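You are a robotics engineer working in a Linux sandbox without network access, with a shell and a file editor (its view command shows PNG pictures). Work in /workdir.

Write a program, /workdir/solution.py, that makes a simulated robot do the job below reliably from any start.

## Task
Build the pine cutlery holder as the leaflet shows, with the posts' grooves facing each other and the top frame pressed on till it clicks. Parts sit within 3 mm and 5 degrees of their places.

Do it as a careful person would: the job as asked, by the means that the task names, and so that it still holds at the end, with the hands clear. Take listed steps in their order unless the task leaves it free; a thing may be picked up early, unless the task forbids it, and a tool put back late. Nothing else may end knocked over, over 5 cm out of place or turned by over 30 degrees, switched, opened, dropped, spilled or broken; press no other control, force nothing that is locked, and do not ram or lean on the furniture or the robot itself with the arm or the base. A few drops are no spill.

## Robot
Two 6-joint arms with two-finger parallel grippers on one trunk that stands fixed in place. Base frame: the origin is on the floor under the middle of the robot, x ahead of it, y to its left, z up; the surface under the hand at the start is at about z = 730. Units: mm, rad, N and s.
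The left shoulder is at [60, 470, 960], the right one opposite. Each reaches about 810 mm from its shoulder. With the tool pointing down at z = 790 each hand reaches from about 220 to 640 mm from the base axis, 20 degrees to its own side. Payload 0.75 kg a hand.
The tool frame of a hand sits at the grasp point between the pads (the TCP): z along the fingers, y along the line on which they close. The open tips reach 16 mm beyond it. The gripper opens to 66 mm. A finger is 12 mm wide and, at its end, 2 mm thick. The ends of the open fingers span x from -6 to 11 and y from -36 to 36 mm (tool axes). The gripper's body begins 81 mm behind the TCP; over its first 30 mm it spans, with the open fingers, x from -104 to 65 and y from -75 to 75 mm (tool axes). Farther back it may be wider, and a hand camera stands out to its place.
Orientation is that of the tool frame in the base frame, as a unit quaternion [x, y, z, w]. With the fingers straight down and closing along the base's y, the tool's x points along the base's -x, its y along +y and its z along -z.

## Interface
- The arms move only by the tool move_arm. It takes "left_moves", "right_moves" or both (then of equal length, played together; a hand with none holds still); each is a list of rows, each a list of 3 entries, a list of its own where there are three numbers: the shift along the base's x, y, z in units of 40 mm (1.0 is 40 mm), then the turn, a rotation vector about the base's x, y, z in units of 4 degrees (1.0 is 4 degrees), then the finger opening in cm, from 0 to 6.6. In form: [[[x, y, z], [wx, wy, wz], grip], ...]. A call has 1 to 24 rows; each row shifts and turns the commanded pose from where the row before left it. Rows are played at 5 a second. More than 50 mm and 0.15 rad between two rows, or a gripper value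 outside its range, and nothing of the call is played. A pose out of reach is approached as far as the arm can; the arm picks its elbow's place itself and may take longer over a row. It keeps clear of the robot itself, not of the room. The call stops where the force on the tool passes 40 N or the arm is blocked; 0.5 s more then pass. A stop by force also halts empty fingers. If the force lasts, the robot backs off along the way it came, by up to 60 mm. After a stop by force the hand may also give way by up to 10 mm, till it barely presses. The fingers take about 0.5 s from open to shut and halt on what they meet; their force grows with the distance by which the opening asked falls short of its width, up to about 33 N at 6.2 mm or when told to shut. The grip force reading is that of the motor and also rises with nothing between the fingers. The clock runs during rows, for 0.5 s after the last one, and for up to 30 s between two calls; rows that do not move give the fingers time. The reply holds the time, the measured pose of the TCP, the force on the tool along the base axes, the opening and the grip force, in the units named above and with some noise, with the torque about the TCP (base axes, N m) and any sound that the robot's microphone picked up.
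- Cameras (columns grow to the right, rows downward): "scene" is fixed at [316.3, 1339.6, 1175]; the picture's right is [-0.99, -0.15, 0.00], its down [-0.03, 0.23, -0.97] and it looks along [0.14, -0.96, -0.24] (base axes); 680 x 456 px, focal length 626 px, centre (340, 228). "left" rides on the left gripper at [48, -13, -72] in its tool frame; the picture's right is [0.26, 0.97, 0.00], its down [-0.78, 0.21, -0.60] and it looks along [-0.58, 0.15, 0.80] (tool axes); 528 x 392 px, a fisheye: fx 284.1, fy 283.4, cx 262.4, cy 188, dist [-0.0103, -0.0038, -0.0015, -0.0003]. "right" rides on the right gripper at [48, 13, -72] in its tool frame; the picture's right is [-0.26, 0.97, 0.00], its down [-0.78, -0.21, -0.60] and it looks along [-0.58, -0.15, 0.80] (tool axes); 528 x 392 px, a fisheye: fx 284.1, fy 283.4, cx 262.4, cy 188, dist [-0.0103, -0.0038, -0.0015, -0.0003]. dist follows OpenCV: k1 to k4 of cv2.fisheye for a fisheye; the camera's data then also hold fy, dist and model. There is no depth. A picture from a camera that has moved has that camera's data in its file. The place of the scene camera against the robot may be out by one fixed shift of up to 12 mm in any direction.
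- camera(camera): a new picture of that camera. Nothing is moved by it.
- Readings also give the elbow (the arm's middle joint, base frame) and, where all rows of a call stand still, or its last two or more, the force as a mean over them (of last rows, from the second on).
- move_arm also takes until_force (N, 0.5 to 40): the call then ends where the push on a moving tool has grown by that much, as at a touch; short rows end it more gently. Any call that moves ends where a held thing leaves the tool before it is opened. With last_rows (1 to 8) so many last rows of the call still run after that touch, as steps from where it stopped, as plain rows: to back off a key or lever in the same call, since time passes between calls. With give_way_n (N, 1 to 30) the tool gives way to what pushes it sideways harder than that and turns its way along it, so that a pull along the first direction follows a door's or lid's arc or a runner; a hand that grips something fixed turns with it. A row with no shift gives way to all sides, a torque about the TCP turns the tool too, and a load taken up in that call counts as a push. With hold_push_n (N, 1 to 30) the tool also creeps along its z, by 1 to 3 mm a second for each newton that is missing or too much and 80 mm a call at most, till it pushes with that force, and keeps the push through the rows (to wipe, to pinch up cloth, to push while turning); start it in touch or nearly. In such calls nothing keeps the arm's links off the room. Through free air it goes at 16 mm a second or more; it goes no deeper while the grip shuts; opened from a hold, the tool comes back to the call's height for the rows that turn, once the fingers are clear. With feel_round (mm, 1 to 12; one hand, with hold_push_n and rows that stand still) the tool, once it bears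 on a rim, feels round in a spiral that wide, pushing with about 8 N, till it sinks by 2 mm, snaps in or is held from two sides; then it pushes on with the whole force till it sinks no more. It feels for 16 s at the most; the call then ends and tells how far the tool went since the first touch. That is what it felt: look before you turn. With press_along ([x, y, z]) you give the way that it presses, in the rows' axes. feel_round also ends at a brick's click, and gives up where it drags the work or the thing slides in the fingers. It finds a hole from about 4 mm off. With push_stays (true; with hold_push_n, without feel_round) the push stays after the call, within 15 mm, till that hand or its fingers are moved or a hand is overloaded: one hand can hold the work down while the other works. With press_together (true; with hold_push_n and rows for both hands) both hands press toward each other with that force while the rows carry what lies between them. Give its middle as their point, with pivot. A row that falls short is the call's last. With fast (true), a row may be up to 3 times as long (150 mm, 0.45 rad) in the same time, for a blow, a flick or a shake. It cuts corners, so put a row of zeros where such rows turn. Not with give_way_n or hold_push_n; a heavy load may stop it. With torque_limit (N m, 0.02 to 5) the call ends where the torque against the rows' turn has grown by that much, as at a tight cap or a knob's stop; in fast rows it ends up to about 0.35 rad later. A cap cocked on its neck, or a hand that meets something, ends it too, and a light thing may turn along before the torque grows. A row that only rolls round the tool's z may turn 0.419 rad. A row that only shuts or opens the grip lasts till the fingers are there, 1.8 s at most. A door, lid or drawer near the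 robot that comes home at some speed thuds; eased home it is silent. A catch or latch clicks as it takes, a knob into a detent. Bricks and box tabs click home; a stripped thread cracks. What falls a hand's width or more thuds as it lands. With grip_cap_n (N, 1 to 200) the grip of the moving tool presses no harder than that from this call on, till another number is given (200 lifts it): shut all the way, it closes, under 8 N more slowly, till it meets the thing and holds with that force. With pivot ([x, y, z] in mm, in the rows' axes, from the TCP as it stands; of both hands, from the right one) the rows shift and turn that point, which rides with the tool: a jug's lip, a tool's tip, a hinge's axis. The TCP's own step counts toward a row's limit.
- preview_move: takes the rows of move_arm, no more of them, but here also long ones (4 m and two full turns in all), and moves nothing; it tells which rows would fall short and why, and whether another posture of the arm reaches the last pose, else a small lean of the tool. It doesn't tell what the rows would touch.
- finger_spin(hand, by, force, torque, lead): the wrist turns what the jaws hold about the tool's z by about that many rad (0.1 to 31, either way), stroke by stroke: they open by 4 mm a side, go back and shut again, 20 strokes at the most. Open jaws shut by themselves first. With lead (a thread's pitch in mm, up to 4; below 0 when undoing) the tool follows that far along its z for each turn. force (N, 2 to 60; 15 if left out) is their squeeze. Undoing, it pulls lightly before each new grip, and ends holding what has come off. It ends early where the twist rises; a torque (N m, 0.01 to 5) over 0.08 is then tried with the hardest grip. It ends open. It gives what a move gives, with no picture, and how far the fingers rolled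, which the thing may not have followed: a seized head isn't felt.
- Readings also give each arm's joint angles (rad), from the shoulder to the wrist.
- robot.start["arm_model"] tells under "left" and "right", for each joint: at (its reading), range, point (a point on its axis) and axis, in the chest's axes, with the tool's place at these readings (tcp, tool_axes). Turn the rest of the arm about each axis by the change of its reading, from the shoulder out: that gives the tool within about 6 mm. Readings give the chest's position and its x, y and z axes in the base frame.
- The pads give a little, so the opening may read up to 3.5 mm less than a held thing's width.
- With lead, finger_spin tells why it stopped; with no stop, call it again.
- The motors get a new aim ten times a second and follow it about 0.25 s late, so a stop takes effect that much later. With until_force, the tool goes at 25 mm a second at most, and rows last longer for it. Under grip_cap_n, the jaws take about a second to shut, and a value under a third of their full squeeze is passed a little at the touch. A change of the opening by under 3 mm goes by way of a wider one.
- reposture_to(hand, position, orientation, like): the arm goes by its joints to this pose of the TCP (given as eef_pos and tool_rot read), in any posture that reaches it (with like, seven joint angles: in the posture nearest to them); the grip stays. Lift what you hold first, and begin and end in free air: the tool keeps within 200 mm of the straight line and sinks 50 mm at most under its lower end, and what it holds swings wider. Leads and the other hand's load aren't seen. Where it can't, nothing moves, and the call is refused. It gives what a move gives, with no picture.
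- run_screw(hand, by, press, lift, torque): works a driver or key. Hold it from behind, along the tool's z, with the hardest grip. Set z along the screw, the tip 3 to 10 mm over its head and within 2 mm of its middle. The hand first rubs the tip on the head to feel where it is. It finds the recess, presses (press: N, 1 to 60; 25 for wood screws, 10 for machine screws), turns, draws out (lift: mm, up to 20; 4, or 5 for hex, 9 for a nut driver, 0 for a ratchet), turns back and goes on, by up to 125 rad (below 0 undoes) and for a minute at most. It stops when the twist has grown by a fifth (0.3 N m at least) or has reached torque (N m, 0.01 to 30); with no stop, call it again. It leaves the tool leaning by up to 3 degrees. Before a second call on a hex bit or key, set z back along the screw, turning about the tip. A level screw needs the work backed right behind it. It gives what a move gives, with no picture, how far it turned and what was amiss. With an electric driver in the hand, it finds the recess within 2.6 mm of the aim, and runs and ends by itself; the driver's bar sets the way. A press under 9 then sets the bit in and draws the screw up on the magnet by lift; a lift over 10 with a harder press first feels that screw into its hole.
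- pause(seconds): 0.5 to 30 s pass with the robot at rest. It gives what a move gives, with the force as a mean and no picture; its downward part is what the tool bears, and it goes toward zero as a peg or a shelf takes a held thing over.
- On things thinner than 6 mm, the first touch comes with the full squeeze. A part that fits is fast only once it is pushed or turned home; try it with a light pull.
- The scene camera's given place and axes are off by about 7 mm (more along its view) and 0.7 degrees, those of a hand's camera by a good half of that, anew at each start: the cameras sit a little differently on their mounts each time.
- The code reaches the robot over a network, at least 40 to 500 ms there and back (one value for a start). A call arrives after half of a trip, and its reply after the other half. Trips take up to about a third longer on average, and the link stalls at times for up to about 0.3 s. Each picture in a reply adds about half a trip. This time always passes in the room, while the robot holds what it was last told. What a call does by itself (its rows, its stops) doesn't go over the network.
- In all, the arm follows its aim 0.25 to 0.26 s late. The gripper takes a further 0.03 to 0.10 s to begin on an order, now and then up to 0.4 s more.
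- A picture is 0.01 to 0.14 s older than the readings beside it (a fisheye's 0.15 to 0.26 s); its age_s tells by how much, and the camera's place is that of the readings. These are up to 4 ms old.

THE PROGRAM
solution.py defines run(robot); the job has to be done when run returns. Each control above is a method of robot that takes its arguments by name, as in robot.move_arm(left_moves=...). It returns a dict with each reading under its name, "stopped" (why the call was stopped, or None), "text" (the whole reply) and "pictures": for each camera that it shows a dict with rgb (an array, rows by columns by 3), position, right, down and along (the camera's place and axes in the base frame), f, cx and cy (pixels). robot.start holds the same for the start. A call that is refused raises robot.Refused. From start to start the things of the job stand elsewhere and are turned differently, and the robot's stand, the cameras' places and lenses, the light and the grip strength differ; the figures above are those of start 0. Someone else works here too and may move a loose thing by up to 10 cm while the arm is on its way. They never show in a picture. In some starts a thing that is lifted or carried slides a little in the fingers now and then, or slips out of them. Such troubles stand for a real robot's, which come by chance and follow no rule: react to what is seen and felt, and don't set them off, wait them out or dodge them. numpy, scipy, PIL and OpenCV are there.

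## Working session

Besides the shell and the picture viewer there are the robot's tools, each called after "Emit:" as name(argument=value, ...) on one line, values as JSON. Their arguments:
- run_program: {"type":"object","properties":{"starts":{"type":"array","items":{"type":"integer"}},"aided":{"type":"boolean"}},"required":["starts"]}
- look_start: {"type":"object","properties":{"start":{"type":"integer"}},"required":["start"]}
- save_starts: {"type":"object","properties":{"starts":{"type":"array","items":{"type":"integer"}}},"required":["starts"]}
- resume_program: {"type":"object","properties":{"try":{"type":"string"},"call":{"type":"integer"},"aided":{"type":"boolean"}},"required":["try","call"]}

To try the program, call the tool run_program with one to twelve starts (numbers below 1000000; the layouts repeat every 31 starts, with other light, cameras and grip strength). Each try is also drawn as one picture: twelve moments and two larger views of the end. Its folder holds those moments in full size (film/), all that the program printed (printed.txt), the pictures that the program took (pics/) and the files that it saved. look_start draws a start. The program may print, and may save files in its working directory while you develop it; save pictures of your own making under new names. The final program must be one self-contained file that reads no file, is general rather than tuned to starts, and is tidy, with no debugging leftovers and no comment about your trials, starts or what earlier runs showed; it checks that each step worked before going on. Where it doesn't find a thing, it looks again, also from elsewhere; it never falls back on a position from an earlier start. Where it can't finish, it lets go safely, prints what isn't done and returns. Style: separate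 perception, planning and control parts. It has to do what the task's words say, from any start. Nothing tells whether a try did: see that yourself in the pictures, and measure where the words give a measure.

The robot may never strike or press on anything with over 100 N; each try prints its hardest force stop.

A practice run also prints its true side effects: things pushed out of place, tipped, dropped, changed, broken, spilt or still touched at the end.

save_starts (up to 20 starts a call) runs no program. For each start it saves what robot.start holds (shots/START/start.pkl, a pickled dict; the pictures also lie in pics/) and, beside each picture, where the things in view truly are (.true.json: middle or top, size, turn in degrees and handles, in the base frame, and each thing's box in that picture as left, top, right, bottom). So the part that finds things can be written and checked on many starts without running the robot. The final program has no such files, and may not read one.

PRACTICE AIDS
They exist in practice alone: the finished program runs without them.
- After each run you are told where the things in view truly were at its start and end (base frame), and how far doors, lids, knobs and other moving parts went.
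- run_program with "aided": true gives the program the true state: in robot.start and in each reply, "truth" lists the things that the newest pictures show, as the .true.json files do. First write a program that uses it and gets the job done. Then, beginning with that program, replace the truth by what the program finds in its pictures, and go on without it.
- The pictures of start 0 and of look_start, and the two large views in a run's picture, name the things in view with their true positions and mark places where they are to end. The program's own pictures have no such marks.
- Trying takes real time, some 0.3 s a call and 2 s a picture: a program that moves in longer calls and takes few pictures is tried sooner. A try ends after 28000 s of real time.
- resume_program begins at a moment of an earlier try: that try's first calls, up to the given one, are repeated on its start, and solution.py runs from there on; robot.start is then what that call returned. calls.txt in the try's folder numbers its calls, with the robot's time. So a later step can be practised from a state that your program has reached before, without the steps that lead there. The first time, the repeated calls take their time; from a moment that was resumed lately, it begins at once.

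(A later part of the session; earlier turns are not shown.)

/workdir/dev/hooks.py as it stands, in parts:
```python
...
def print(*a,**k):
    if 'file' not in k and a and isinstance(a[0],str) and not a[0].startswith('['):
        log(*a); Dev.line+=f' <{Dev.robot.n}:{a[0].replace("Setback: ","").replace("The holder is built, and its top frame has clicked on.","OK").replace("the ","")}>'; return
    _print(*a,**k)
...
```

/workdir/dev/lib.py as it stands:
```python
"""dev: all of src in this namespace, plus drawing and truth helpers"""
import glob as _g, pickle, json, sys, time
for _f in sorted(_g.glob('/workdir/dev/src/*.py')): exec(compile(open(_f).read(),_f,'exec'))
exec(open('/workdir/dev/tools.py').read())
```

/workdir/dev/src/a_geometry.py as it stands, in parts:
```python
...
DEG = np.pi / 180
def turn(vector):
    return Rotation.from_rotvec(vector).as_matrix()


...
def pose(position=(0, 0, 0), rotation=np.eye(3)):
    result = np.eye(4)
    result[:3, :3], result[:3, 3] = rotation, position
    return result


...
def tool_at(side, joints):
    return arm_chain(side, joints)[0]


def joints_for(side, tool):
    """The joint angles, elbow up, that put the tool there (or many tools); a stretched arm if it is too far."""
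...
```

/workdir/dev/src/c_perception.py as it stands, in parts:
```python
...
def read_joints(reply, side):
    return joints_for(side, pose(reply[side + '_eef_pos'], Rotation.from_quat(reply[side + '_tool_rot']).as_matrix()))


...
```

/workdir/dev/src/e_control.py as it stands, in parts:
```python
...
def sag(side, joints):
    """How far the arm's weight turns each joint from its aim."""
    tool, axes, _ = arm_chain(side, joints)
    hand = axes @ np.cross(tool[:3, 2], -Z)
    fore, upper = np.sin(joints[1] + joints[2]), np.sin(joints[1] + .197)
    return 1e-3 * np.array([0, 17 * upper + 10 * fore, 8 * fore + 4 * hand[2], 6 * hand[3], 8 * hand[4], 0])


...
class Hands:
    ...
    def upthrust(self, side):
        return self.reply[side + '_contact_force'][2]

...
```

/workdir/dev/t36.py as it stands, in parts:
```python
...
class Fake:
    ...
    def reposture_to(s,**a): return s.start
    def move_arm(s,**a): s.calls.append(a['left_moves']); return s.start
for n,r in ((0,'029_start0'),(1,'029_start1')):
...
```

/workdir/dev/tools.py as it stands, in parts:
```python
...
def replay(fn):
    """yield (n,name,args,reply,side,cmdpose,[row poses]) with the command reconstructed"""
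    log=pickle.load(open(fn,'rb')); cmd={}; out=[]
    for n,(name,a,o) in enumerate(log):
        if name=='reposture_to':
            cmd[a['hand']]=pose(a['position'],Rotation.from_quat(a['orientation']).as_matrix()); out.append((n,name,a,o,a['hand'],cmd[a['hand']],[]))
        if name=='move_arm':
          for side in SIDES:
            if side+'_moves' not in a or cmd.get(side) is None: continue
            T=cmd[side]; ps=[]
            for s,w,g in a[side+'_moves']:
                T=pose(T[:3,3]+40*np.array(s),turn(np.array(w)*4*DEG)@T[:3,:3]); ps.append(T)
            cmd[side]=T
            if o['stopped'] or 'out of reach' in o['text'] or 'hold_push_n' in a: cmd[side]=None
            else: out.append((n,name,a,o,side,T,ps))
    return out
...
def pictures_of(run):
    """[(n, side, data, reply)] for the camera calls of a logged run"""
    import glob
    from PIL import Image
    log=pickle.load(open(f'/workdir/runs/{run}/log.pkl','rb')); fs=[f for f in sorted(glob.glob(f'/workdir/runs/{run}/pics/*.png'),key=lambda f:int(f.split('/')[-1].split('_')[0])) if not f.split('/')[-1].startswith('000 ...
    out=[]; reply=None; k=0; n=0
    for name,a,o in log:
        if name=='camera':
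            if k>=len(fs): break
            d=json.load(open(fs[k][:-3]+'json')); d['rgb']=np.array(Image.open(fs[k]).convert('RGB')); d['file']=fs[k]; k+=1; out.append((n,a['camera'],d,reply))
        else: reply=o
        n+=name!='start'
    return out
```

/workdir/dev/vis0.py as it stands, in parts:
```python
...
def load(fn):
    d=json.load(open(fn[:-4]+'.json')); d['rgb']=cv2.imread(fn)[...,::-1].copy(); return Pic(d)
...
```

Emit:
run_program(starts=[188,189,195,196,197,198,201,204,206,208,211,212])

```text
start 188: the program ran to its end; ended at 745 s after 441 calls; force stops 0; side effects: none; picture: runs/031_start188/film.png
truly, at the start (base frame, mm): pine base middle [428.0, -59.0, 740.0], turned -43.0 degrees; corner post middle [308.0, 301.0, 793.0], turned 1.0 degrees; corner post middle [309.0, 235.0, 793.0], turned -89.0 degrees; corner post middle [309.0, 169.0, 793.0], turned -179.0 degrees; corner post middle [310.0, 103.0, 793.0], turned 1.0 degrees; wide panel middle [391.0, 202.0, 782.0], turned 91.0 degrees; wide panel middle [476.0, 203.0, 782.0], turned 91.0 degrees; narrow panel middle [320.0, -265.0, 782.0], turned -90.0 degrees; narrow panel middle [405.0, -265.0, 782.0], turned -90.0 degrees; narrow panel middle [490.0, -265.0, 782.0], turned -90.0 degrees; top frame middle [436.0, -494.0, 751.0], turned 67.0 degrees; panel board middle [405.0, -340.0, 743.0], turned -90.0 degrees; cup middle [664.0, -217.0, 767.0], turned -86.0 degrees; saucer middle [663.0, -200.0, 741.0], turned -90.0 degrees; post board middle [394.0, 202.0, 743.0], turned -89.0 degrees; silver sachet middle [637.0, -52.0, 733.0]
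truly, at the end (base frame, mm): pine base middle [342.0, -17.0, 740.0], turned -7.0 degrees; corner post middle [276.0, -46.0, 791.0], turned -7.0 degrees; corner post middle [284.0, 27.0, 791.0], turned -97.0 degrees; corner post middle [407.0, 12.0, 791.0], turned 173.0 degrees; corner post middle [399.0, -61.0, 791.0], turned 83.0 degrees; wide panel middle [345.0, 17.0, 794.0], turned 173.0 degrees; wide panel middle [337.0, -52.0, 794.0], turned -7.0 degrees; narrow panel middle [403.0, -24.0, 794.0], turned -97.0 degrees; narrow panel middle [280.0, -10.0, 794.0], turned -97.0 degrees; narrow panel middle [341.0, -18.0, 794.0], turned -97.0 degrees; top frame middle [342.0, -17.0, 852.0], turned 173.0 degrees; panel board middle [405.0, -340.0, 743.0], turned -90.0 degrees
truly, parts that move: kettle lid turns from 0 (shut) to 82 (open) degrees: -0 at the start, -0 to -0 on the way, -0 at the end
[441 t745]  cl5:2 [Sl5c] cl0:4b1 cl5:3 cr15:3 wl0:4b1 wl10:6b1 er5:2 er-5:1 dr0:3 !stopped in row 1 (right hand): the held thing left <397:right arm's move ended early: stopped in row 1 (right hand): held thing left tool; commanded pose is now measured one.> !snap tr0:1 <441:OK> | cpu 85s

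start 189: the program ran to its end; ended at 756 s after 422 calls; force stops 0; side effects: none; picture: runs/031_start189/film.png
truly, at the start (base frame, mm): pine base middle [457.0, 28.0, 740.0], turned -89.0 degrees; corner post middle [316.0, 400.0, 793.0], turned 4.0 degrees; corner post middle [321.0, 334.0, 793.0], turned -86.0 degrees; corner post middle [325.0, 269.0, 793.0], turned -176.0 degrees; corner post middle [330.0, 203.0, 793.0], turned 4.0 degrees; wide panel middle [405.0, 306.0, 782.0], turned 94.0 degrees; wide panel middle [490.0, 312.0, 782.0], turned 94.0 degrees; narrow panel middle [281.0, -144.0, 782.0], turned -98.0 degrees; narrow panel middle [365.0, -156.0, 782.0], turned -98.0 degrees; narrow panel middle [450.0, -167.0, 782.0], turned -98.0 degrees; top frame middle [446.0, -329.0, 752.0], turned 109.0 degrees; panel board middle [355.0, -230.0, 743.0], turned -98.0 degrees; post board middle [408.0, 306.0, 743.0], turned -86.0 degrees; cup middle [614.0, -117.0, 767.0], turned -86.0 degrees; saucer middle [613.0, -100.0, 741.0], turned -90.0 degrees; silver sachet middle [587.0, 48.0, 733.0]
truly, at the end (base frame, mm): pine base middle [295.0, 28.0, 740.0], turned -27.0 degrees; corner post middle [223.0, 23.0, 791.0], turned -27.0 degrees; corner post middle [257.0, 89.0, 791.0], turned -117.0 degrees; corner post middle [367.0, 33.0, 791.0], turned 153.0 degrees; corner post middle [334.0, -33.0, 791.0], turned 63.0 degrees; wide panel middle [311.0, 59.0, 794.0], turned 153.0 degrees; wide panel middle [279.0, -3.0, 794.0], turned -27.0 degrees; narrow panel middle [240.0, 56.0, 794.0], turned -117.0 degrees; narrow panel middle [350.0, 0.0, 794.0], turned -117.0 degrees; narrow panel middle [295.0, 27.0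, 794.0], turned -117.0 degrees; top frame middle [295.0, 28.0, 852.0], turned 153.0 degrees; post board middle [408.0, 306.0, 743.0], turned -86.0 degrees; panel board middle [355.0, -230.0, 743.0], turned -98.0 degrees
truly, parts that move: kettle lid turns from 0 (shut) to 82 (open) degrees: -0 at the start, -0 to -0 on the way, -0 at the end
[422 t755]  cl0:2 [Sl0c] cl0:2 cl0:2 cl0:10b2 wl0:1 wl0:2 er-5:1 [Sl0e] er5:1 dr0:2 !snap tr0:2 <422:OK> | cpu 80s

start 195: the program ran to its end; ended at 709 s after 426 calls; force stops 0; side effects: none; picture: runs/031_start195/film.png
truly, at the start (base frame, mm): pine base middle [360.0, -67.0, 740.0], turned 102.0 degrees; corner post middle [306.0, 299.0, 793.0], turned 0.0 degrees; corner post middle [307.0, 233.0, 793.0], turned -90.0 degrees; corner post middle [307.0, 167.0, 793.0], turned -180.0 degrees; corner post middle [308.0, 101.0, 793.0], turned 0.0 degrees; wide panel middle [390.0, 199.0, 782.0], turned 90.0 degrees; wide panel middle [475.0, 200.0, 782.0], turned 90.0 degrees; narrow panel middle [270.0, -265.0, 782.0], turned -90.0 degrees; narrow panel middle [355.0, -265.0, 782.0], turned -90.0 degrees; narrow panel middle [440.0, -265.0, 782.0], turned -90.0 degrees; top frame middle [428.0, -389.0, 752.0], turned 177.0 degrees; post board middle [392.0, 199.0, 743.0], turned -90.0 degrees; panel board middle [355.0, -340.0, 743.0], turned -90.0 degrees; cup middle [614.0, -217.0, 767.0], turned -86.0 degrees; saucer middle [613.0, -200.0, 741.0], turned -90.0 degrees; silver sachet middle [587.0, -52.0, 733.0]
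truly, at the end (base frame, mm): pine base middle [313.0, -31.0, 740.0], turned -19.0 degrees; corner post middle [266.0, 25.0, 791.0], turned -109.0 degrees; corner post middle [359.0, -86.0, 791.0], turned 71.0 degrees; corner post middle [242.0, -45.0, 791.0], turned -19.0 degrees; wide panel middle [324.0, 2.0, 794.0], turned 160.0 degrees; wide panel middle [301.0, -63.0, 794.0], turned -19.0 degrees; narrow panel middle [371.0, -52.0, 794.0], turned -109.0 degrees; narrow panel middle [254.0, -11.0, 794.0], turned -109.0 degrees; top frame middle [313.0, -31.0, 852.0], turned 161.0 degrees; panel board middle [355.0, -340.0, 743.0], turned -90.0 degrees
truly, parts that move: kettle lid turns from 0 (shut) to 82 (open) degrees: -0 at the start, -0 to -0 on the way, -0 at the end; kettle switch turns from 0 (shut) to 14 (open) degrees: 0 at the start, 0 to 0 on the way, 0 at the end
[426 t709]  cl5:4 cl0:1 [Sr5c] cl0:2 cl0:13b3 wl0:2 wl5:2 er0:1 er0:2 dr-5:4 !snap tr0:1 <426:OK> | cpu 78s

start 196: the program ran to its end; ended at 1409 s after 670 calls; force stops 0; side effects: none; picture: runs/031_start196/film.png
truly, at the start (base frame, mm): pine base middle [382.0, -103.0, 740.0], turned -4.0 degrees; corner post middle [220.0, 257.0, 793.0], turned -2.0 degrees; corner post middle [218.0, 191.0, 793.0], turned -92.0 degrees; corner post middle [216.0, 125.0, 793.0], turned 178.0 degrees; corner post middle [213.0, 59.0, 793.0], turned -2.0 degrees; wide panel middle [299.0, 154.0, 782.0], turned 88.0 degrees; wide panel middle [384.0, 151.0, 782.0], turned 88.0 degrees; narrow panel middle [223.0, -257.0, 782.0], turned -89.0 degrees; narrow panel middle [308.0, -256.0, 782.0], turned -89.0 degrees; narrow panel middle [393.0, -255.0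, 782.0], turned -89.0 degrees; top frame middle [418.0, -400.0, 752.0], turned 164.0 degrees; post board middle [302.0, 154.0, 743.0], turned -92.0 degrees; panel board middle [309.0, -331.0, 743.0], turned -89.0 degrees; cup middle [564.0, -217.0, 767.0], turned -86.0 degrees; saucer middle [563.0, -200.0, 741.0], turned -90.0 degrees; silver sachet middle [537.0, -52.0, 733.0]
truly, at the end (base frame, mm): pine base middle [254.0, -54.0, 740.0], turned -2.0 degrees; corner post middle [220.0, 260.0, 793.0], turned -3.0 degrees; corner post middle [193.0, -15.0, 791.0], turned -93.0 degrees; corner post middle [317.0, -19.0, 791.0], turned 178.0 degrees; corner post middle [213.0, 62.0, 793.0], turned -2.0 degrees; wide panel middle [299.0, 156.0, 782.0], turned 88.0 degrees; wide panel middle [384.0, 153.0, 782.0], turned 88.0 degrees; narrow panel middle [223.0, -257.0, 782.0], turned -89.0 degrees; narrow panel middle [308.0, -256.0, 782.0], turned -89.0 degrees; narrow panel middle [393.0, -255.0, 782.0], turned -89.0 degrees; top frame middle [418.0, -400.0, 752.0], turned 164.0 degrees; panel board middle [309.0, -331.0, 743.0], turned -89.0 degrees
truly, parts that move: kettle switch turns from 0 (shut) to 14 (open) degrees: 0 at the start, 0 to 0 on the way, 0 at the end; kettle lid turns from 0 (shut) to 82 (open) degrees: -0 at the start, -0 to -0 on the way, -0 at the end
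[670 t1408]  cl10:2 [Sr0c] <67:corner post is not in fingers as it should be.> cl5:1 <247:corner post did not go in.> <387:corner post did not go in.> !left hand out of reach, approached as far as the a <457:left arm's move ended early: out of reach.> !left hand out of reach, approached as far as the a <475:left arm's move ended early: out of reach.> !left hand out of reach, approached as far as the a <494:left arm's move ended early: out of reach.> !left hand out of reach, approached as far as the a <513:left arm's move ended early: out of reach.> !left hand out of reach, approached as far as the a <532:left arm's move ended early: out of reach.> !left hand out of reach, approached as far as the a <551:left arm's move ended early: out of reach.> !left hand out of reach, approached as far as the a <570:left arm's move ended early: out of reach.> !left hand out of reach, approached as far as the a <589:left arm's move ended early: out of reach.> !left hand out of reach, approached as far as the a <608:left arm's move ended early: out of reach.> !left hand out of reach, approached as far as the a <627:left arm's move ended early: out of reach.> !left hand out of reach, approached as far as the a <646:left arm's move ended early: out of reach.> ~32 pl5:3 <670:Not done: fitting a corner post, fitting a corner post, fitting a wide panel, fitting a wide panel, fitting a end panel, fitting a end panel, fitting a divider, fitting a top frame.> | cpu 141s

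start 197: the program ran to its end; ended at 773 s after 482 calls; force stops 0; side effects: none; picture: runs/031_start197/film.png
truly, at the start (base frame, mm): pine base middle [379.0, 22.0, 740.0], turned 129.0 degrees; corner post middle [224.0, 390.0, 793.0], turned 0.0 degrees; corner post middle [224.0, 324.0, 793.0], turned -90.0 degrees; corner post middle [223.0, 258.0, 793.0], turned 180.0 degrees; corner post middle [223.0, 192.0, 793.0], turned 0.0 degrees; wide panel middle [306.0, 289.0, 782.0], turned 90.0 degrees; wide panel middle [391.0, 288.0, 782.0], turned 90.0 degrees; narrow panel middle [219.0, -164.0, 782.0], turned -93.0 degrees; narrow panel middle [304.0, -169.0, 782.0], turned -93.0 degrees; narrow panel middle [388.0, -173.0, 782.0], turned -93.0 degrees; top frame middle [359.0, -309.0, 752.0], turned -111.0 degrees; post board middle [309.0, 289.0, 743.0], turned -90.0 degrees; panel board middle [300.0, -243.0, 743.0], turned -93.0 degrees; cup middle [564.0, -117.0, 767.0], turned -86.0 degrees; saucer middle [563.0, -100.0, 741.0], turned -90.0 degrees; silver sachet middle [537.0, 48.0, 733.0]
truly, at the end (base frame, mm): pine base middle [369.0, 26.0, 740.0], turned 135.0 degrees; corner post middle [299.0, 44.0, 791.0], turned -45.0 degrees; corner post middle [352.0, 96.0, 791.0], turned -135.0 degrees; corner post middle [439.0, 8.0, 791.0], turned 133.0 degrees; corner post middle [444.0, -77.0, 747.0], turned -131.0 degrees; wide panel middle [393.0, 51.0, 794.0], turned 135.0 degrees; wide panel middle [343.0, 0.0, 794.0], turned -47.0 degrees; narrow panel middle [325.0, 69.0, 794.0], turned 45.0 degrees; narrow panel middle [410.0, -15.0, 794.0], turned -144.0 degrees; narrow panel middle [367.0, 23.0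, 794.0], turned -135.0 degrees; top frame middle [369.0, 26.0, 852.0], turned 135.0 degrees; post board middle [309.0, 289.0, 743.0], turned -90.0 degrees; panel board middle [300.0, -244.0, 743.0], turned -93.0 degrees
truly, parts that move: kettle lid turns from 0 (shut) to 82 (open) degrees: -0 at the start, -0 to -0 on the way, -0 at the end; kettle switch turns from 0 (shut) to 14 (open) degrees: 0 at the start, 0 to 0 on the way, 0 at the end
[482 t773]  cl0:8 cl0:5b1 cl15:4 cl15:4 wl0:5 proud5 proud5 proud5 <296:wide panel does not go right down.> !right hand out of reach, approached as far as the  er5:2 er-15:10b2 dr5:2 !snap tr10:2 <482:OK> | cpu 96s

start 198: the program ran to its end; ended at 625 s after 380 calls; force stops 0; side effects: none; picture: runs/031_start198/film.png
truly, at the start (base frame, mm): pine base middle [386.0, 93.0, 740.0], turned 173.0 degrees; corner post middle [310.0, 459.0, 793.0], turned 4.0 degrees; corner post middle [314.0, 393.0, 793.0], turned -86.0 degrees; corner post middle [319.0, 327.0, 793.0], turned -176.0 degrees; corner post middle [323.0, 261.0, 793.0], turned 4.0 degrees; wide panel middle [399.0, 364.0, 782.0], turned 94.0 degrees; wide panel middle [484.0, 370.0, 782.0], turned 94.0 degrees; narrow panel middle [274.0, -133.0, 782.0], turned -85.0 degrees; narrow panel middle [358.0, -126.0, 782.0], turned -85.0 degrees; narrow panel middle [443.0, -118.0, 782.0], turned -85.0 degrees; top frame middle [416.0, -304.0, 752.0], turned 71.0 degrees; panel board middle [365.0, -201.0, 743.0], turned -85.0 degrees; post board middle [402.0, 364.0, 743.0], turned -86.0 degrees; cup middle [614.0, -67.0, 767.0], turned -86.0 degrees; silver sachet middle [587.0, 98.0, 733.0]; saucer middle [613.0, -50.0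, 741.0], turned -90.0 degrees
truly, at the end (base frame, mm): pine base middle [302.0, 25.0, 740.0], turned 174.0 degrees; corner post middle [236.0, -6.0, 791.0], turned -6.0 degrees; corner post middle [244.0, 68.0, 791.0], turned -96.0 degrees; corner post middle [368.0, 55.0, 791.0], turned 174.0 degrees; corner post middle [360.0, -19.0, 791.0], turned 84.0 degrees; wide panel middle [305.0, 59.0, 794.0], turned 174.0 degrees; wide panel middle [298.0, -10.0, 794.0], turned -6.0 degrees; narrow panel middle [363.0, 18.0, 794.0], turned -96.0 degrees; narrow panel middle [240.0, 31.0, 794.0], turned -96.0 degrees; top frame middle [302.0, 25.0, 852.0], turned 174.0 degrees; post board middle [402.0, 364.0, 743.0], turned -86.0 degrees
truly, parts that move: kettle lid turns from 0 (shut) to 82 (open) degrees: -0 at the start, -0 to -0 on the way, -0 at the end
[380 t625]  cl5:2 cl0:2 cl0:1 cl0:3 wl0:1 wl0:1 [Sl0w] er0:3 er5:3 dr0:2 !snap tr0:2 <380:OK> | cpu 75s

start 201: the program ran to its end; ended at 798 s after 423 calls; force stops 0; side effects: none; picture: runs/031_start201/film.png
truly, at the start (base frame, mm): pine base middle [359.0, -62.0, 740.0], turned 3.0 degrees; corner post middle [321.0, 324.0, 793.0], turned 0.0 degrees; corner post middle [321.0, 258.0, 793.0], turned -90.0 degrees; corner post middle [321.0, 192.0, 793.0], turned -180.0 degrees; corner post middle [321.0, 126.0, 793.0], turned 0.0 degrees; wide panel middle [404.0, 224.0, 782.0], turned 90.0 degrees; wide panel middle [489.0, 224.0, 782.0], turned 90.0 degrees; narrow panel middle [272.0, -249.0, 782.0], turned -91.0 degrees; narrow panel middle [357.0, -251.0, 782.0], turned -91.0 degrees; narrow panel middle [442.0, -253.0, 782.0], turned -91.0 degrees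; top frame middle [439.0, -407.0, 752.0], turned -62.0 degrees; post board middle [406.0, 224.0, 743.0], turned -90.0 degrees; panel board middle [355.0, -326.0, 743.0], turned -91.0 degrees; cup middle [614.0, -217.0, 767.0], turned -86.0 degrees; silver sachet middle [587.0, -52.0, 733.0]; saucer middle [613.0, -200.0, 741.0], turned -90.0 degrees
truly, at the end (base frame, mm): pine base middle [353.0, -17.0, 740.0], turned -39.0 degrees; corner post middle [281.0, -7.0, 791.0], turned -39.0 degrees; corner post middle [327.0, 50.0, 791.0], turned -129.0 degrees; corner post middle [424.0, -27.0, 791.0], turned 141.0 degrees; corner post middle [377.0, -85.0, 791.0], turned 51.0 degrees; wide panel middle [374.0, 10.0, 794.0], turned 142.0 degrees; wide panel middle [330.0, -44.0, 794.0], turned -39.0 degrees; narrow panel middle [304.0, 22.0, 794.0], turned -129.0 degrees; narrow panel middle [400.0, -56.0, 794.0], turned -129.0 degrees; narrow panel middle [351.0, -18.0, 794.0], turned -129.0 degrees; top frame middle [353.0, -17.0, 852.0], turned -39.0 degrees; panel board middle [355.0, -326.0, 743.0], turned -91.0 degrees; post board middle [406.0, 224.0, 743.0], turned -90.0 degrees
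truly, parts that move: kettle lid turns from 0 (shut) to 82 (open) degrees: -0 at the start, -0 to -0 on the way, -0 at the end
[423 t798]  Pr0 cl0:6b1 cl0:4 cl15:1 cl20:7 wl0:2 wl5:5 er0:3 er5:4 dr0:3 !snap tr0:3 <423:OK> | cpu 79s

start 204: the program ran to its end; ended at 906 s after 500 calls; force stops 0; side effects: none; picture: runs/031_start204/film.png
truly, at the start (base frame, mm): pine base middle [413.0, 41.0, 740.0], turned 25.0 degrees; corner post middle [276.0, 391.0, 793.0], turned 3.0 degrees; corner post middle [279.0, 325.0, 793.0], turned -87.0 degrees; corner post middle [282.0, 259.0, 793.0], turned -177.0 degrees; corner post middle [285.0, 194.0, 793.0], turned 3.0 degrees; wide panel middle [363.0, 295.0, 782.0], turned 93.0 degrees; wide panel middle [448.0, 299.0, 782.0], turned 93.0 degrees; narrow panel middle [273.0, -176.0, 782.0], turned -87.0 degrees; narrow panel middle [358.0, -172.0, 782.0], turned -87.0 degrees; narrow panel middle [443.0, -168.0, 782.0], turned -87.0 degrees; top frame middle [310.0, -302.0, 752.0], turned -22.0 degrees; panel board middle [361.0, -247.0, 743.0], turned -87.0 degrees; post board middle [365.0, 295.0, 743.0], turned -87.0 degrees; cup middle [614.0, -117.0, 767.0], turned -86.0 degrees; saucer middle [613.0, -100.0, 741.0], turned -90.0 degrees; silver sachet middle [587.0, 48.0, 733.0]
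truly, at the end (base frame, mm): pine base middle [326.0, 24.0, 740.0], turned 18.0 degrees; corner post middle [255.0, 40.0, 791.0], turned -72.0 degrees; corner post middle [373.0, 79.0, 791.0], turned -161.0 degrees; corner post middle [397.0, 9.0, 791.0], turned 108.0 degrees; corner post middle [279.0, -31.0, 791.0], turned 18.0 degrees; wide panel middle [314.0, 56.0, 794.0], turned -162.0 degrees; wide panel middle [336.0, -9.0, 794.0], turned 18.0 degrees; narrow panel middle [267.0, 4.0, 794.0], turned -72.0 degrees; narrow panel middle [385.0, 44.0, 794.0], turned 109.0 degrees; narrow panel middle [325.0, 23.0, 794.0], turned -72.0 degrees; top frame middle [326.0, 24.0, 852.0], turned 18.0 degrees; post board middle [365.0, 295.0, 743.0], turned -87.0 degrees; panel board middle [361.0, -247.0, 743.0], turned -87.0 degrees
truly, parts that move: kettle lid turns from 0 (shut) to 82 (open) degrees: -0 at the start, -0 to -0 on the way, -0 at the end
[500 t906]  Pl10 cl5:5 cl0:13b4 cl5:3 cl0:3 wl0:4 <272:wide panel stuck on its way down.> <303:wide panel stuck on its way down.> ~-9 wl0:4 er-5:2 er-15:5 dr5:2 !snap tr0:2 <500:OK> | cpu 97s

start 206: the program ran to its end; ended at 660 s after 411 calls; force stops 0; side effects: none; picture: runs/031_start206/film.png
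truly, at the start (base frame, mm): pine base middle [365.0, 34.0, 740.0], turned 172.0 degrees; corner post middle [283.0, 457.0, 793.0], turned -18.0 degrees; corner post middle [263.0, 394.0, 793.0], turned -108.0 degrees; corner post middle [243.0, 332.0, 793.0], turned 162.0 degrees; corner post middle [222.0, 269.0, 793.0], turned -18.0 degrees; wide panel middle [331.0, 337.0, 782.0], turned 72.0 degrees; wide panel middle [412.0, 311.0, 782.0], turned 72.0 degrees; narrow panel middle [223.0, -128.0, 782.0], turned -91.0 degrees; narrow panel middle [308.0, -130.0, 782.0], turned -91.0 degrees; narrow panel middle [393.0, -132.0, 782.0], turned -91.0 degrees; top frame middle [275.0, -299.0, 752.0], turned 166.0 degrees; panel board middle [307.0, -205.0, 743.0], turned -91.0 degrees; cup middle [564.0, -67.0, 767.0], turned -86.0 degrees; saucer middle [563.0, -50.0, 741.0], turned -90.0 degrees; silver sachet middle [537.0, 98.0, 733.0]; post board middle [333.0, 336.0, 743.0], turned -108.0 degrees
truly, at the end (base frame, mm): pine base middle [357.0, 40.0, 740.0], turned 173.0 degrees; corner post middle [291.0, 10.0, 791.0], turned -7.0 degrees; corner post middle [423.0, 69.0, 791.0], turned 173.0 degrees; corner post middle [414.0, -4.0, 791.0], turned 84.0 degrees; corner post middle [300.0, 84.0, 791.0], turned -97.0 degrees; wide panel middle [361.0, 74.0, 794.0], turned 173.0 degrees; wide panel middle [352.0, 5.0, 794.0], turned -7.0 degrees; narrow panel middle [418.0, 33.0, 794.0], turned -97.0 degrees; narrow panel middle [295.0, 47.0, 794.0], turned -97.0 degrees; narrow panel middle [356.0, 39.0, 794.0], turned 83.0 degrees; top frame middle [357.0, 40.0, 852.0], turned -7.0 degrees; post board middle [333.0, 336.0, 743.0], turned -108.0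 degrees; panel board middle [307.0, -205.0, 743.0], turned -91.0 degrees
truly, parts that move: kettle lid turns from 0 (shut) to 82 (open) degrees: -0 at the start, -0 to -0 on the way, -0 at the end
[411 t660]  cl0:5 cl0:4 cl10:6 cl0:2 wl0:5 wl0:1 er5:4 el10:1 dr-10:2 !snap tr10:2 <411:OK> | cpu 75s

start 208: the program ran to its end; ended at 944 s after 558 calls; force stops 0; side effects: none; picture: runs/031_start208/film.png
truly, at the start (base frame, mm): pine base middle [347.0, -68.0, 740.0], turned 23.0 degrees; corner post middle [254.0, 280.0, 793.0], turned 5.0 degrees; corner post middle [261.0, 215.0, 793.0], turned -85.0 degrees; corner post middle [267.0, 149.0, 793.0], turned -175.0 degrees; corner post middle [273.0, 83.0, 793.0], turned 5.0 degrees; wide panel middle [346.0, 188.0, 782.0], turned 95.0 degrees; wide panel middle [431.0, 196.0, 782.0], turned 95.0 degrees; narrow panel middle [274.0, -282.0, 782.0], turned -89.0 degrees; narrow panel middle [359.0, -280.0, 782.0], turned -89.0 degrees; narrow panel middle [444.0, -277.0, 782.0], turned -89.0 degrees; top frame middle [360.0, -491.0, 752.0], turned -156.0 degrees; post board middle [348.0, 189.0, 743.0], turned -85.0 degrees; panel board middle [361.0, -355.0, 743.0], turned -89.0 degrees; silver sachet middle [587.0, -52.0, 733.0]; cup middle [614.0, -217.0, 767.0], turned -86.0 degrees; cutlery holder leaflet middle [740.0, 154.0, 863.0], turned -88.0 degrees
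truly, at the end (base frame, mm): pine base middle [282.0, -37.0, 740.0], turned -4.0 degrees; corner post middle [222.0, 4.0, 791.0], turned -94.0 degrees; corner post middle [217.0, -70.0, 791.0], turned -4.0 degrees; corner post middle [346.0, -4.0, 791.0], turned 176.0 degrees; corner post middle [341.0, -78.0, 791.0], turned 86.0 degrees; wide panel middle [284.0, -3.0, 794.0], turned 176.0 degrees; wide panel middle [279.0, -72.0, 794.0], turned -4.0 degrees; narrow panel middle [343.0, -42.0, 794.0], turned -94.0 degrees; narrow panel middle [220.0, -34.0, 794.0], turned -94.0 degrees; narrow panel middle [281.0, -38.0, 794.0], turned -94.0 degrees; top frame middle [282.0, -37.0, 852.0], turned -4.0 degrees; panel board middle [361.0, -355.0, 743.0], turned -89.0 degrees
[558 t944]  cl5:2 [Sr0c] cl0:3 cl0:3 cr10:38b11 wl0:3 wl10:13b2 er-5:5 er-5:3 dr-5:6 !snap tr0:3 <558:OK> | cpu 107s

start 211: the program ran to its end; ended at 1186 s after 609 calls; force stops 0; side effects: none; picture: runs/031_start211/film.png
truly, at the start (base frame, mm): pine base middle [422.0, -2.0, 740.0], turned 24.0 degrees; corner post middle [337.0, 373.0, 793.0], turned -3.0 degrees; corner post middle [334.0, 307.0, 793.0], turned -93.0 degrees; corner post middle [330.0, 241.0, 793.0], turned 177.0 degrees; corner post middle [327.0, 175.0, 793.0], turned -3.0 degrees; wide panel middle [414.0, 269.0, 782.0], turned 87.0 degrees; wide panel middle [499.0, 265.0, 782.0], turned 87.0 degrees; narrow panel middle [343.0, -200.0, 782.0], turned -95.0 degrees; narrow panel middle [428.0, -207.0, 782.0], turned -95.0 degrees; narrow panel middle [512.0, -214.0, 782.0], turned -95.0 degrees; top frame middle [354.0, -370.0, 752.0], turned 142.0 degrees; post board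 middle [417.0, 269.0, 743.0], turned -93.0 degrees; panel board middle [421.0, -282.0, 743.0], turned -95.0 degrees; cup middle [664.0, -167.0, 767.0], turned -86.0 degrees; saucer middle [663.0, -150.0, 741.0], turned -90.0 degrees
truly, at the end (base frame, mm): pine base middle [351.0, -55.0, 740.0], turned 4.0 degrees; corner post middle [286.0, -22.0, 791.0], turned -86.0 degrees; corner post middle [409.0, -13.0, 791.0], turned -175.0 degrees; corner post middle [415.0, -87.0, 791.0], turned 95.0 degrees; corner post middle [291.0, -96.0, 791.0], turned 5.0 degrees; wide panel middle [347.0, -20.0, 794.0], turned -176.0 degrees; wide panel middle [353.0, -89.0, 794.0], turned 5.0 degrees; narrow panel middle [412.0, -50.0, 794.0], turned -85.0 degrees; narrow panel middle [289.0, -60.0, 794.0], turned -85.0 degrees; narrow panel middle [350.0, -55.0, 794.0], turned -85.0 degrees; top frame middle [351.0, -55.0, 852.0], turned -176.0 degrees; panel board middle [421.0, -282.0, 743.0], turned -95.0 degrees; post board middle [417.0, 269.0, 743.0], turned -93.0 degrees
truly, parts that move: kettle lid turns from 0 (shut) to 82 (open) degrees: -0 at the start, -0 to -0 on the way, -0 at the end; kettle switch turns from 0 (shut) to 14 (open) degrees: 0 at the start, 0 to 0 on the way, 0 at the end
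[609 t1186]  Pl20 Pr20 Pl0 !left hand out of reach, approached as far as the a <47:left arm's move ended early: out of reach.> Pl0 !left hand out of reach, approached as far as the a <65:left arm's move ended early: out of reach.> Pl0 !left hand out of reach, approached as far as the a <83:left arm's move ended early: out of reach.> Pl0 !left hand out of reach, approached as far as the a <101:left arm's move ended early: out of reach.> Pl0 !left hand out of reach, approached as far as the a <119:left arm's move ended early: out of reach.> Pl0 !left hand out of reach, approached as far as the a <137:left arm's move ended early: out of reach.> Pl0 !left hand out of reach, approached as far as the a <155:left arm's move ended early: out of reach.> Pl0 !left hand out of reach, approached as far as the a <173:left arm's move ended early: out of reach.> Pl0 !left hand out of reach, approached as far as the a <191:left arm's move ended early: out of reach.> Pl0 cl0:1 [Sl0c] cl0:2 cl0:4 cl10:2 wl0:5 wl0:1 er0:5 [Sr0e] er0:2 dr-5:2 !snap tr0:2 <609:OK> | cpu 131s

start 212: the program ran to its end; ended at 948 s after 476 calls; force stops 0; side effects: none; picture: runs/031_start212/film.png
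truly, at the start (base frame, mm): pine base middle [455.0, 8.0, 740.0], turned 93.0 degrees; corner post middle [263.0, 366.0, 793.0], turned 14.0 degrees; corner post middle [279.0, 302.0, 793.0], turned -76.0 degrees; corner post middle [296.0, 238.0, 793.0], turned -166.0 degrees; corner post middle [312.0, 174.0, 793.0], turned 14.0 degrees; wide panel middle [368.0, 289.0, 782.0], turned 104.0 degrees; wide panel middle [450.0, 310.0, 782.0], turned 104.0 degrees; narrow panel middle [270.0, -165.0, 782.0], turned -90.0 degrees; narrow panel middle [355.0, -165.0, 782.0], turned -90.0 degrees; narrow panel middle [440.0, -165.0, 782.0], turned -90.0 degrees; top frame middle [309.0, -283.0, 752.0], turned 161.0 degrees; panel board middle [355.0, -240.0, 743.0], turned -90.0 degrees; post board middle [370.0, 290.0, 743.0], turned -76.0 degrees; cup middle [614.0, -117.0, 767.0], turned -86.0 degrees; saucer middle [613.0, -100.0, 741.0], turned -90.0 degrees; silver sachet middle [606.0, 30.0, 743.0]
truly, at the end (base frame, mm): pine base middle [338.0, 6.0, 740.0], turned 140.0 degrees; corner post middle [267.0, 18.0, 791.0], turned -40.0 degrees; corner post middle [315.0, 74.0, 791.0], turned -131.0 degrees; corner post middle [410.0, -6.0, 791.0], turned 139.0 degrees; corner post middle [362.0, -63.0, 791.0], turned 49.0 degrees; wide panel middle [361.0, 32.0, 794.0], turned 139.0 degrees; wide panel middle [316.0, -20.0, 794.0], turned -41.0 degrees; narrow panel middle [291.0, 46.0, 794.0], turned -130.0 degrees; narrow panel middle [385.0, -35.0, 794.0], turned -130.0 degrees; narrow panel middle [338.0, 5.0, 794.0], turned -131.0 degrees; top frame middle [338.0, 6.0, 852.0], turned 139.0 degrees; post board middle [370.0, 290.0, 743.0], turned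 -76.0 degrees; panel board middle [355.0, -240.0, 743.0], turned -90.0 degrees
truly, parts that move: kettle lid turns from 0 (shut) to 82 (open) degrees: -0 at the start, -0 to -0 on the way, -0 at the end
[476 t948]  Pl20 cl0:2 cl0:8b1 cl10:5 cl20:3 wl5:14b2 wl0:3 er0:2 [Sr0e] er5:4 dr0:3b1 !snap tr0:2 <476:OK> | cpu 91s
```

```bash
cd /workdir; cat > dev/d.sh <<'EOF'
#!/bin/bash
# dev/d.sh 031_196 from to
f=/workdir/runs/${1/_/_start}/detail.txt
awk -v a=$2 -v b=$3 '{n=substr($1,2)+0} n>=a && n<=b' $f | grep -v "\]   dab [-0-9]" | sed 's/| read[^|]*//; s/ t[0-9]*\]/]/; s/carry_over/carry/; s/push_home/push/; s/   */ /g' | cut -c1-${4:-200}
EOF
chmod +x dev/d.sh; dev/d.sh 031_196 40 175
```

```text
[40] dab h 17.2 seen 0.07 -0.40 17.20 -0.45 -0.06 0.15 | held -1.93 0.28 -1.87 0.04 -0.12 -0.21 | F [-0. -1. 3.] 0.88 0.88 b1,p0,p10
[42] lower h 10.6 seen -0.11 -0.10 10.64 -0.33 0.06 0.16 | held -1.90 0.28 -1.86 0.01 0.08 -0.19 | F [ 1. -3. 2.] 0.90 0.88 b1,p0,p10
[44] push dz -8.0 h 1.8 seen 0.05 -0.20 1.83 -0.46 0.04 0.26 | held -1.92 0.27 -1.86 0.07 -0.01 -0.19 | F [0. 1. 2.] 0.92 0.91 b3,p0
[46] push dz -5.3 h -0.7 seen 0.52 0.03 -0.65 -0.41 -0.07 0.33 | held -1.94 0.26 -1.86 0.09 -0.07 -0.16 | F [-1. -0. 7.] 0.88 0.86 b3,p0,p10
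[48] push dz -3.5 h -0.6 seen 0.95 0.20 -0.60 -0.40 0.01 0.28 | held -2.02 0.24 -1.91 0.08 0.17 -0.10 | F [-2. 1. 9.] 0.88 0.89 b3,p0,p10
[52] look release ov1 True part 2:61/0.84/0.98 base:126/0.91/1.00 b0 proud -0.4
[52] fitted corner post dabs 2 blocked 0 final 0.00 0.00 0.00 0.00 0.00 0.00 part 2:67/0.78/0.99
[52] == corner post right part 2 lean 0 at [ 0. 2. 86.] slot [-62. 37.] cost 0.5 tip [0. 0. 0.]
[52] == slide (383,-109,-5) -> (251,-61,-5)
[58] look pick ov1 True part 2:71/0.90/0.70 base:108/0.98/1.00 b0
[60] look pick ov1 True part 2:65/0.85/0.65 base:104/0.96/1.00 b0
[62] look pick ov1 True part 2:64/0.95/0.68 base:104/0.95/0.98 b0
[63] shut 17.0 33.3
[65] look pick held 0.57 -0.07 0.16 -0.29 0.31 -0.14 part 2:59/0.86/0.77 p4,p12
[67] slide_base h -18.9 seen 2.26 -51.85 -18.86 -2.98 -3.84 -22.02 | held 0.79 -0.04 0.11 -0.27 -0.05 -0.17 | F [ 3. 4. -0.] 0.28 0.11 b5,b10,b25,p0,p10,p35,p35
[67] Setback: the corner post is not in the fingers as it should be.
[75] locate post board True 305.82 147.70 729.84 0.02 -0.05 -92.67 post board:85/0.60/0.93
[79] locate panel board True 268.26 -335.56 729.96 -0.02 0.06 -90.41 panel board:74/0.40/0.75
[82] locate top frame True 392.55 -396.26 725.69 -0.03 3.80 -14.33 top frame:168/0.89/0.95
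[85] locate base True 250.96 -73.19 729.91 -0.00 0.10 -1.84 base:118/0.82/0.96
[85] == corner post left part 3 lean 5 at [ 0. 2. 86.] slot [62. 37.] cost 0.1 tip [0. 0. 0.]
[89] look pick ov2 True part 3:94/0.85/0.86 post board:22/0.51/0.96 p0
[91] look pick ov2 True part 3:94/0.82/0.88 post board:10/0.24/1.00 p0
[92] shut 16.5 33.2
[94] look pick held -2.10 0.27 -0.19 -0.27 0.12 -0.08 part 3:80/0.76/0.90 p4,p12
[97] carry h 41.3 seen 3.66 12.25 41.28 0.53 -0.17 1.11 | held -2.03 0.27 -0.18 -0.30 0.07 -0.05 | F [ 2. -3. 1.] 0.83 0.93 b5,p0,p10
[99] carry h 19.3 seen 0.34 1.15 19.26 -0.30 0.13 -0.08 | held -2.04 0.27 -0.18 -0.26 0.16 -0.04 | F [ 4. -8. -0.] 0.81 0.88 b1,p0,p10
[101] dab h 20.5 seen 0.28 0.27 20.54 0.07 -0.00 0.25 | held -2.08 0.29 -0.16 -0.25 0.19 -0.03 | F [-3. 2. 2.] 0.85 0.85 b1,p0,p10
[103] lower h 10.3 seen -0.10 0.02 10.35 -0.02 -0.22 -0.03 | held -2.06 0.29 -0.10 -0.19 0.13 -0.02 | F [-0. -2. 2.] 0.83 0.86 b1,p0,p10
[105] push dz -8.0 h 2.3 seen 0.03 -0.07 2.28 -0.12 -0.21 0.08 | held -2.04 0.30 -0.09 -0.19 0.18 -0.05 | F [-1. -0. 2.] 0.83 0.84 b3,p0,p10
[107] push dz -5.8 h -0.5 seen -0.12 0.16 -0.50 -0.01 -0.15 0.13 | held -2.05 0.29 -0.11 -0.18 0.09 -0.05 | F [-0. -0. 8.] 0.82 0.85 b3,p0,p10
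[109] push dz -3.5 h -0.4 seen -0.27 0.51 -0.43 0.01 -0.18 0.16 | held -2.10 0.29 -0.17 -0.15 0.06 -0.07 | F [-2. 0. 10.] 0.80 0.83 b3,p0,p10
[113] look release ov3 True part 3:88/0.85/0.88 base:96/0.80/0.97 b0 proud -0.2
[113] fitted corner post dabs 1 blocked 0 final 0.00 0.00 0.00 0.00 0.00 0.00 part 3:94/0.83/0.88
[113] == corner post left part 1 lean 5 at [-0. -2. 86.] slot [-62. -37.] cost 0.2 tip [0. 0. 0.]
[116] look pick ov3 True part 1:102/0.88/0.85 post board:58/0.89/0.99 p0
[118] look pick ov3 True part 1:100/0.88/0.80 post board:56/0.82/0.98 p0
[119] shut 17.0 32.8
[121] look pick held 0.46 0.08 -1.25 -0.57 0.13 0.11 part 1:97/0.90/0.89 p4,p12
[125] carry h 41.4 seen 2.09 -2.18 41.36 -0.30 -0.23 -0.03 | held 0.38 0.12 -1.14 -0.49 0.16 0.10 | F [ 1. -5. 2.] 0.87 0.80 b5,p0,p10
[127] carry h 22.7 seen 0.17 1.32 22.71 0.12 0.30 0.00 | held 0.41 0.11 -1.13 -0.44 0.21 0.11 | F [-1. 1. 1.] 0.82 0.85 b1,p0,p10
[129] dab h 18.6 seen -0.68 -1.07 18.63 0.10 0.15 0.07 | held 0.47 0.11 -1.10 -0.41 0.44 0.11 | F [ 0. -2. 2.] 0.79 0.79 b1,p0,p10
[131] dab h 17.8 seen -0.33 -1.23 17.75 -0.41 0.06 -0.12 | held 0.42 0.13 -1.10 -0.39 0.27 0.13 | F [-0. -1. 2.] 0.84 0.82 b1,p0,p10
[133] dab h 15.7 seen -0.47 0.83 15.73 0.29 0.11 -0.05 | held 0.51 0.09 -1.06 -0.33 0.66 0.10 | F [ 0. -2. 3.] 0.77 0.82 b1,p0,p10
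[135] dab h 17.0 seen 0.32 -1.25 17.01 -0.40 0.00 0.30 | held 0.49 0.09 -1.06 -0.28 0.60 0.08 | F [ 1. -2. 2.] 0.79 0.83 b1,p0,p10
[137] dab h 16.6 seen -0.12 -0.70 16.59 -0.48 -0.00 -0.02 | held 0.42 0.13 -1.09 -0.28 0.34 0.13 | F [ 1. -2. 2.] 0.81 0.83 b1,p0,p10
[139] lower h 11.8 seen 1.09 -1.08 11.77 -0.74 0.00 0.10 | held 0.44 0.12 -1.13 -0.27 0.24 0.16 | F [-1. 0. 4.] 0.79 0.84 b1,p0,p10
[141] lower h 11.3 seen 0.87 -1.39 11.34 -0.65 0.12 0.16 | held 0.45 0.11 -1.13 -0.24 0.26 0.17 | F [ 2. -4. 6.] 0.74 0.85 b1,p0,p10
[141] blocked 13.0 mates [11.3] -> aim [ 0.11 0.24 -0.32]
[143] dab h 14.2 seen 0.03 1.45 14.24 0.12 0.05 0.51 | held 0.52 0.11 -1.09 -0.12 0.12 0.13 | F [-1. 3. 2.] 0.80 0.76 b1,p0,p10
[145] dab h 18.6 seen 0.05 -3.18 18.56 -0.35 -0.18 0.05 | held 0.49 0.15 -1.13 -0.15 -0.13 0.15 | F [ 0. -2. 2.] 0.76 0.70 b1,p0,p10
[147] dab h 16.8 seen -0.47 -0.39 16.80 0.05 -0.12 -0.34 | held 0.52 0.15 -1.13 -0.10 -0.05 0.14 | F [-0. -3. 2.] 0.75 0.75 b1,p0,p10
[149] lower h 12.2 seen 1.81 -1.32 12.22 -0.49 -0.22 -0.16 | held 0.46 0.15 -1.18 -0.13 -0.36 0.15 | F [ 0. -2. 6.] 0.76 0.79 b1,p0,p10
[151] lower h 12.2 seen 1.92 -1.61 12.25 -0.53 -0.24 -0.33 | held 0.48 0.15 -1.23 -0.14 -0.40 0.14 | F [-1. 2. 8.] 0.79 0.80 b1,p0,p10
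[151] blocked 13.0 mates [12.2] -> aim [0.23 0.38 0.18]
[153] dab h 16.9 seen 0.53 0.22 16.90 -0.10 -0.06 0.02 | held 0.51 0.14 -1.24 -0.10 -0.38 0.13 | F [ 0. -0. 2.] 0.78 0.80 b1,p0,p10
[155] lower h 12.3 seen 1.88 -0.94 12.26 -0.27 -0.08 0.11 | held 0.53 0.13 -1.27 -0.12 -0.39 0.12 | F [ 0. -6. 7.] 0.79 0.80 b1,p0,p10
[157] lower h 12.3 seen 1.94 -1.20 12.26 -0.34 -0.14 0.14 | held 0.55 0.14 -1.31 -0.08 -0.23 0.11 | F [ 0. -8. 11.] 0.81 0.80 b1,p0,p10
[157] blocked 13.0 mates [12.3] -> aim [-0.27 0.57 1.97]
[159] dab h 16.0 seen 0.03 1.90 16.02 0.54 0.17 1.82 | held 0.61 0.12 -1.25 -0.01 0.36 0.09 | F [-1. 1. 3.] 0.78 0.77 b1,p0,p10
[161] dab h 17.1 seen 0.06 0.13 17.05 -0.25 -0.17 2.05 | held 0.52 0.16 -1.22 -0.05 0.20 0.11 | F [-0. 1. 3.] 0.78 0.77 b1,p0,p10
[163] lower h 12.5 seen 2.43 -1.09 12.49 -0.78 -0.14 2.26 | held 0.50 0.14 -1.27 0.03 -0.01 0.12 | F [ 0. -2. 5.] 0.86 0.77 b1,p0,p10
[163] blocked 13.0 mates [12.5] -> aim [-0.64 0.72 -0.29]
[165] dab h 16.6 seen -0.10 -0.14 16.65 -0.28 -0.02 -0.45 | held 0.49 0.16 -1.25 -0.01 0.06 0.15 | F [ 0. -3. 2.] 0.79 0.82 b1,p0,p10
[167] dab h 15.5 seen 0.02 3.44 15.47 0.53 0.08 -0.23 | held 0.58 0.12 -1.22 0.08 0.39 0.14 | F [-1. 5. 3.] 0.74 0.86 b1,p0,p10
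[169] dab h 17.3 seen -0.45 -1.06 17.28 -0.18 -0.14 -0.42 | held 0.56 0.15 -1.18 0.03 0.47 0.14 | F [ 1. -2. 2.] 0.76 0.76 b1,p0,p10
[171] dab h 16.6 seen -0.15 0.07 16.56 -0.50 -0.12 -0.06 | held 0.47 0.17 -1.18 0.02 0.12 0.17 | F [ 0. -2. 2.] 0.80 0.79 b1,p0,p10
[173] lower h 12.4 seen 1.47 1.15 12.36 -0.15 -0.06 -0.11 | held 0.50 0.15 -1.20 0.07 0.16 0.18 | F [-3. 9. 5.] 0.80 0.84 b1,p0,p10
[173] blocked 13.0 mates [12.4] -> aim [-0.06 1.46 0.84]
[175] dab h 17.1 seen -0.24 0.81 17.10 -0.11 -0.18 0.72 | held 0.46 0.18 -1.17 0.01 0.17 0.19 | F [-0. -1. 2.] 0.82 0.79 b1,p0,p10
```

```bash
cd /workdir/dev; cat > jj.py <<'EOF'
"""python jj.py 031_196 from to : command minus reading per joint (mrad), less the sag model"""
from lib import *
import tools
run='/workdir/runs/'+sys.argv[1].replace('_','_start'); a,b=int(sys.argv[2]),int(sys.argv[3])
log=pickle.load(open(run+'/log.pkl','rb')); cmd={}
for n,(name,k,o) in enumerate(log):
    if name=='reposture_to': cmd[k['hand']]=pose(k['position'],Rotation.from_quat(k['orientation']).as_matrix())
    if name=='move_arm':
        side='left' if 'left_moves' in k else 'right'; T=cmd[side]
        for s,w,g in k[side+'_moves']: T=pose(T[:3,3]+np.round(40*np.array(s),1),turn(np.array(w)*4*DEG)@T[:3,:3])
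        q=read_joints(o,side)
        if o['stopped'] or 'out of reach' in o['text']: T=tool_at(side,q)
        cmd[side]=T
        if a<=n+1<=b: print(n+1,side[0],len(k[side+'_moves']),'q',np.round(q,3),'cmd-q+sag',np.round(1e3*(joints_for(side,T)-q+sag(side,q)),1),'cmd',T[:3,3].round(1),'F',o[side+'_contact_force'])
EOF
python jj.py 031_196 125 175
```

```text
Traceback (most recent call last):
  File "/workdir/dev/jj.py", line 3, in <module>
    import tools
  File "/workdir/dev/tools.py", line 2, in <module>
    np.set_printoptions(suppress=True,precision=2,linewidth=200)
    ^^
NameError: name 'np' is not defined
```

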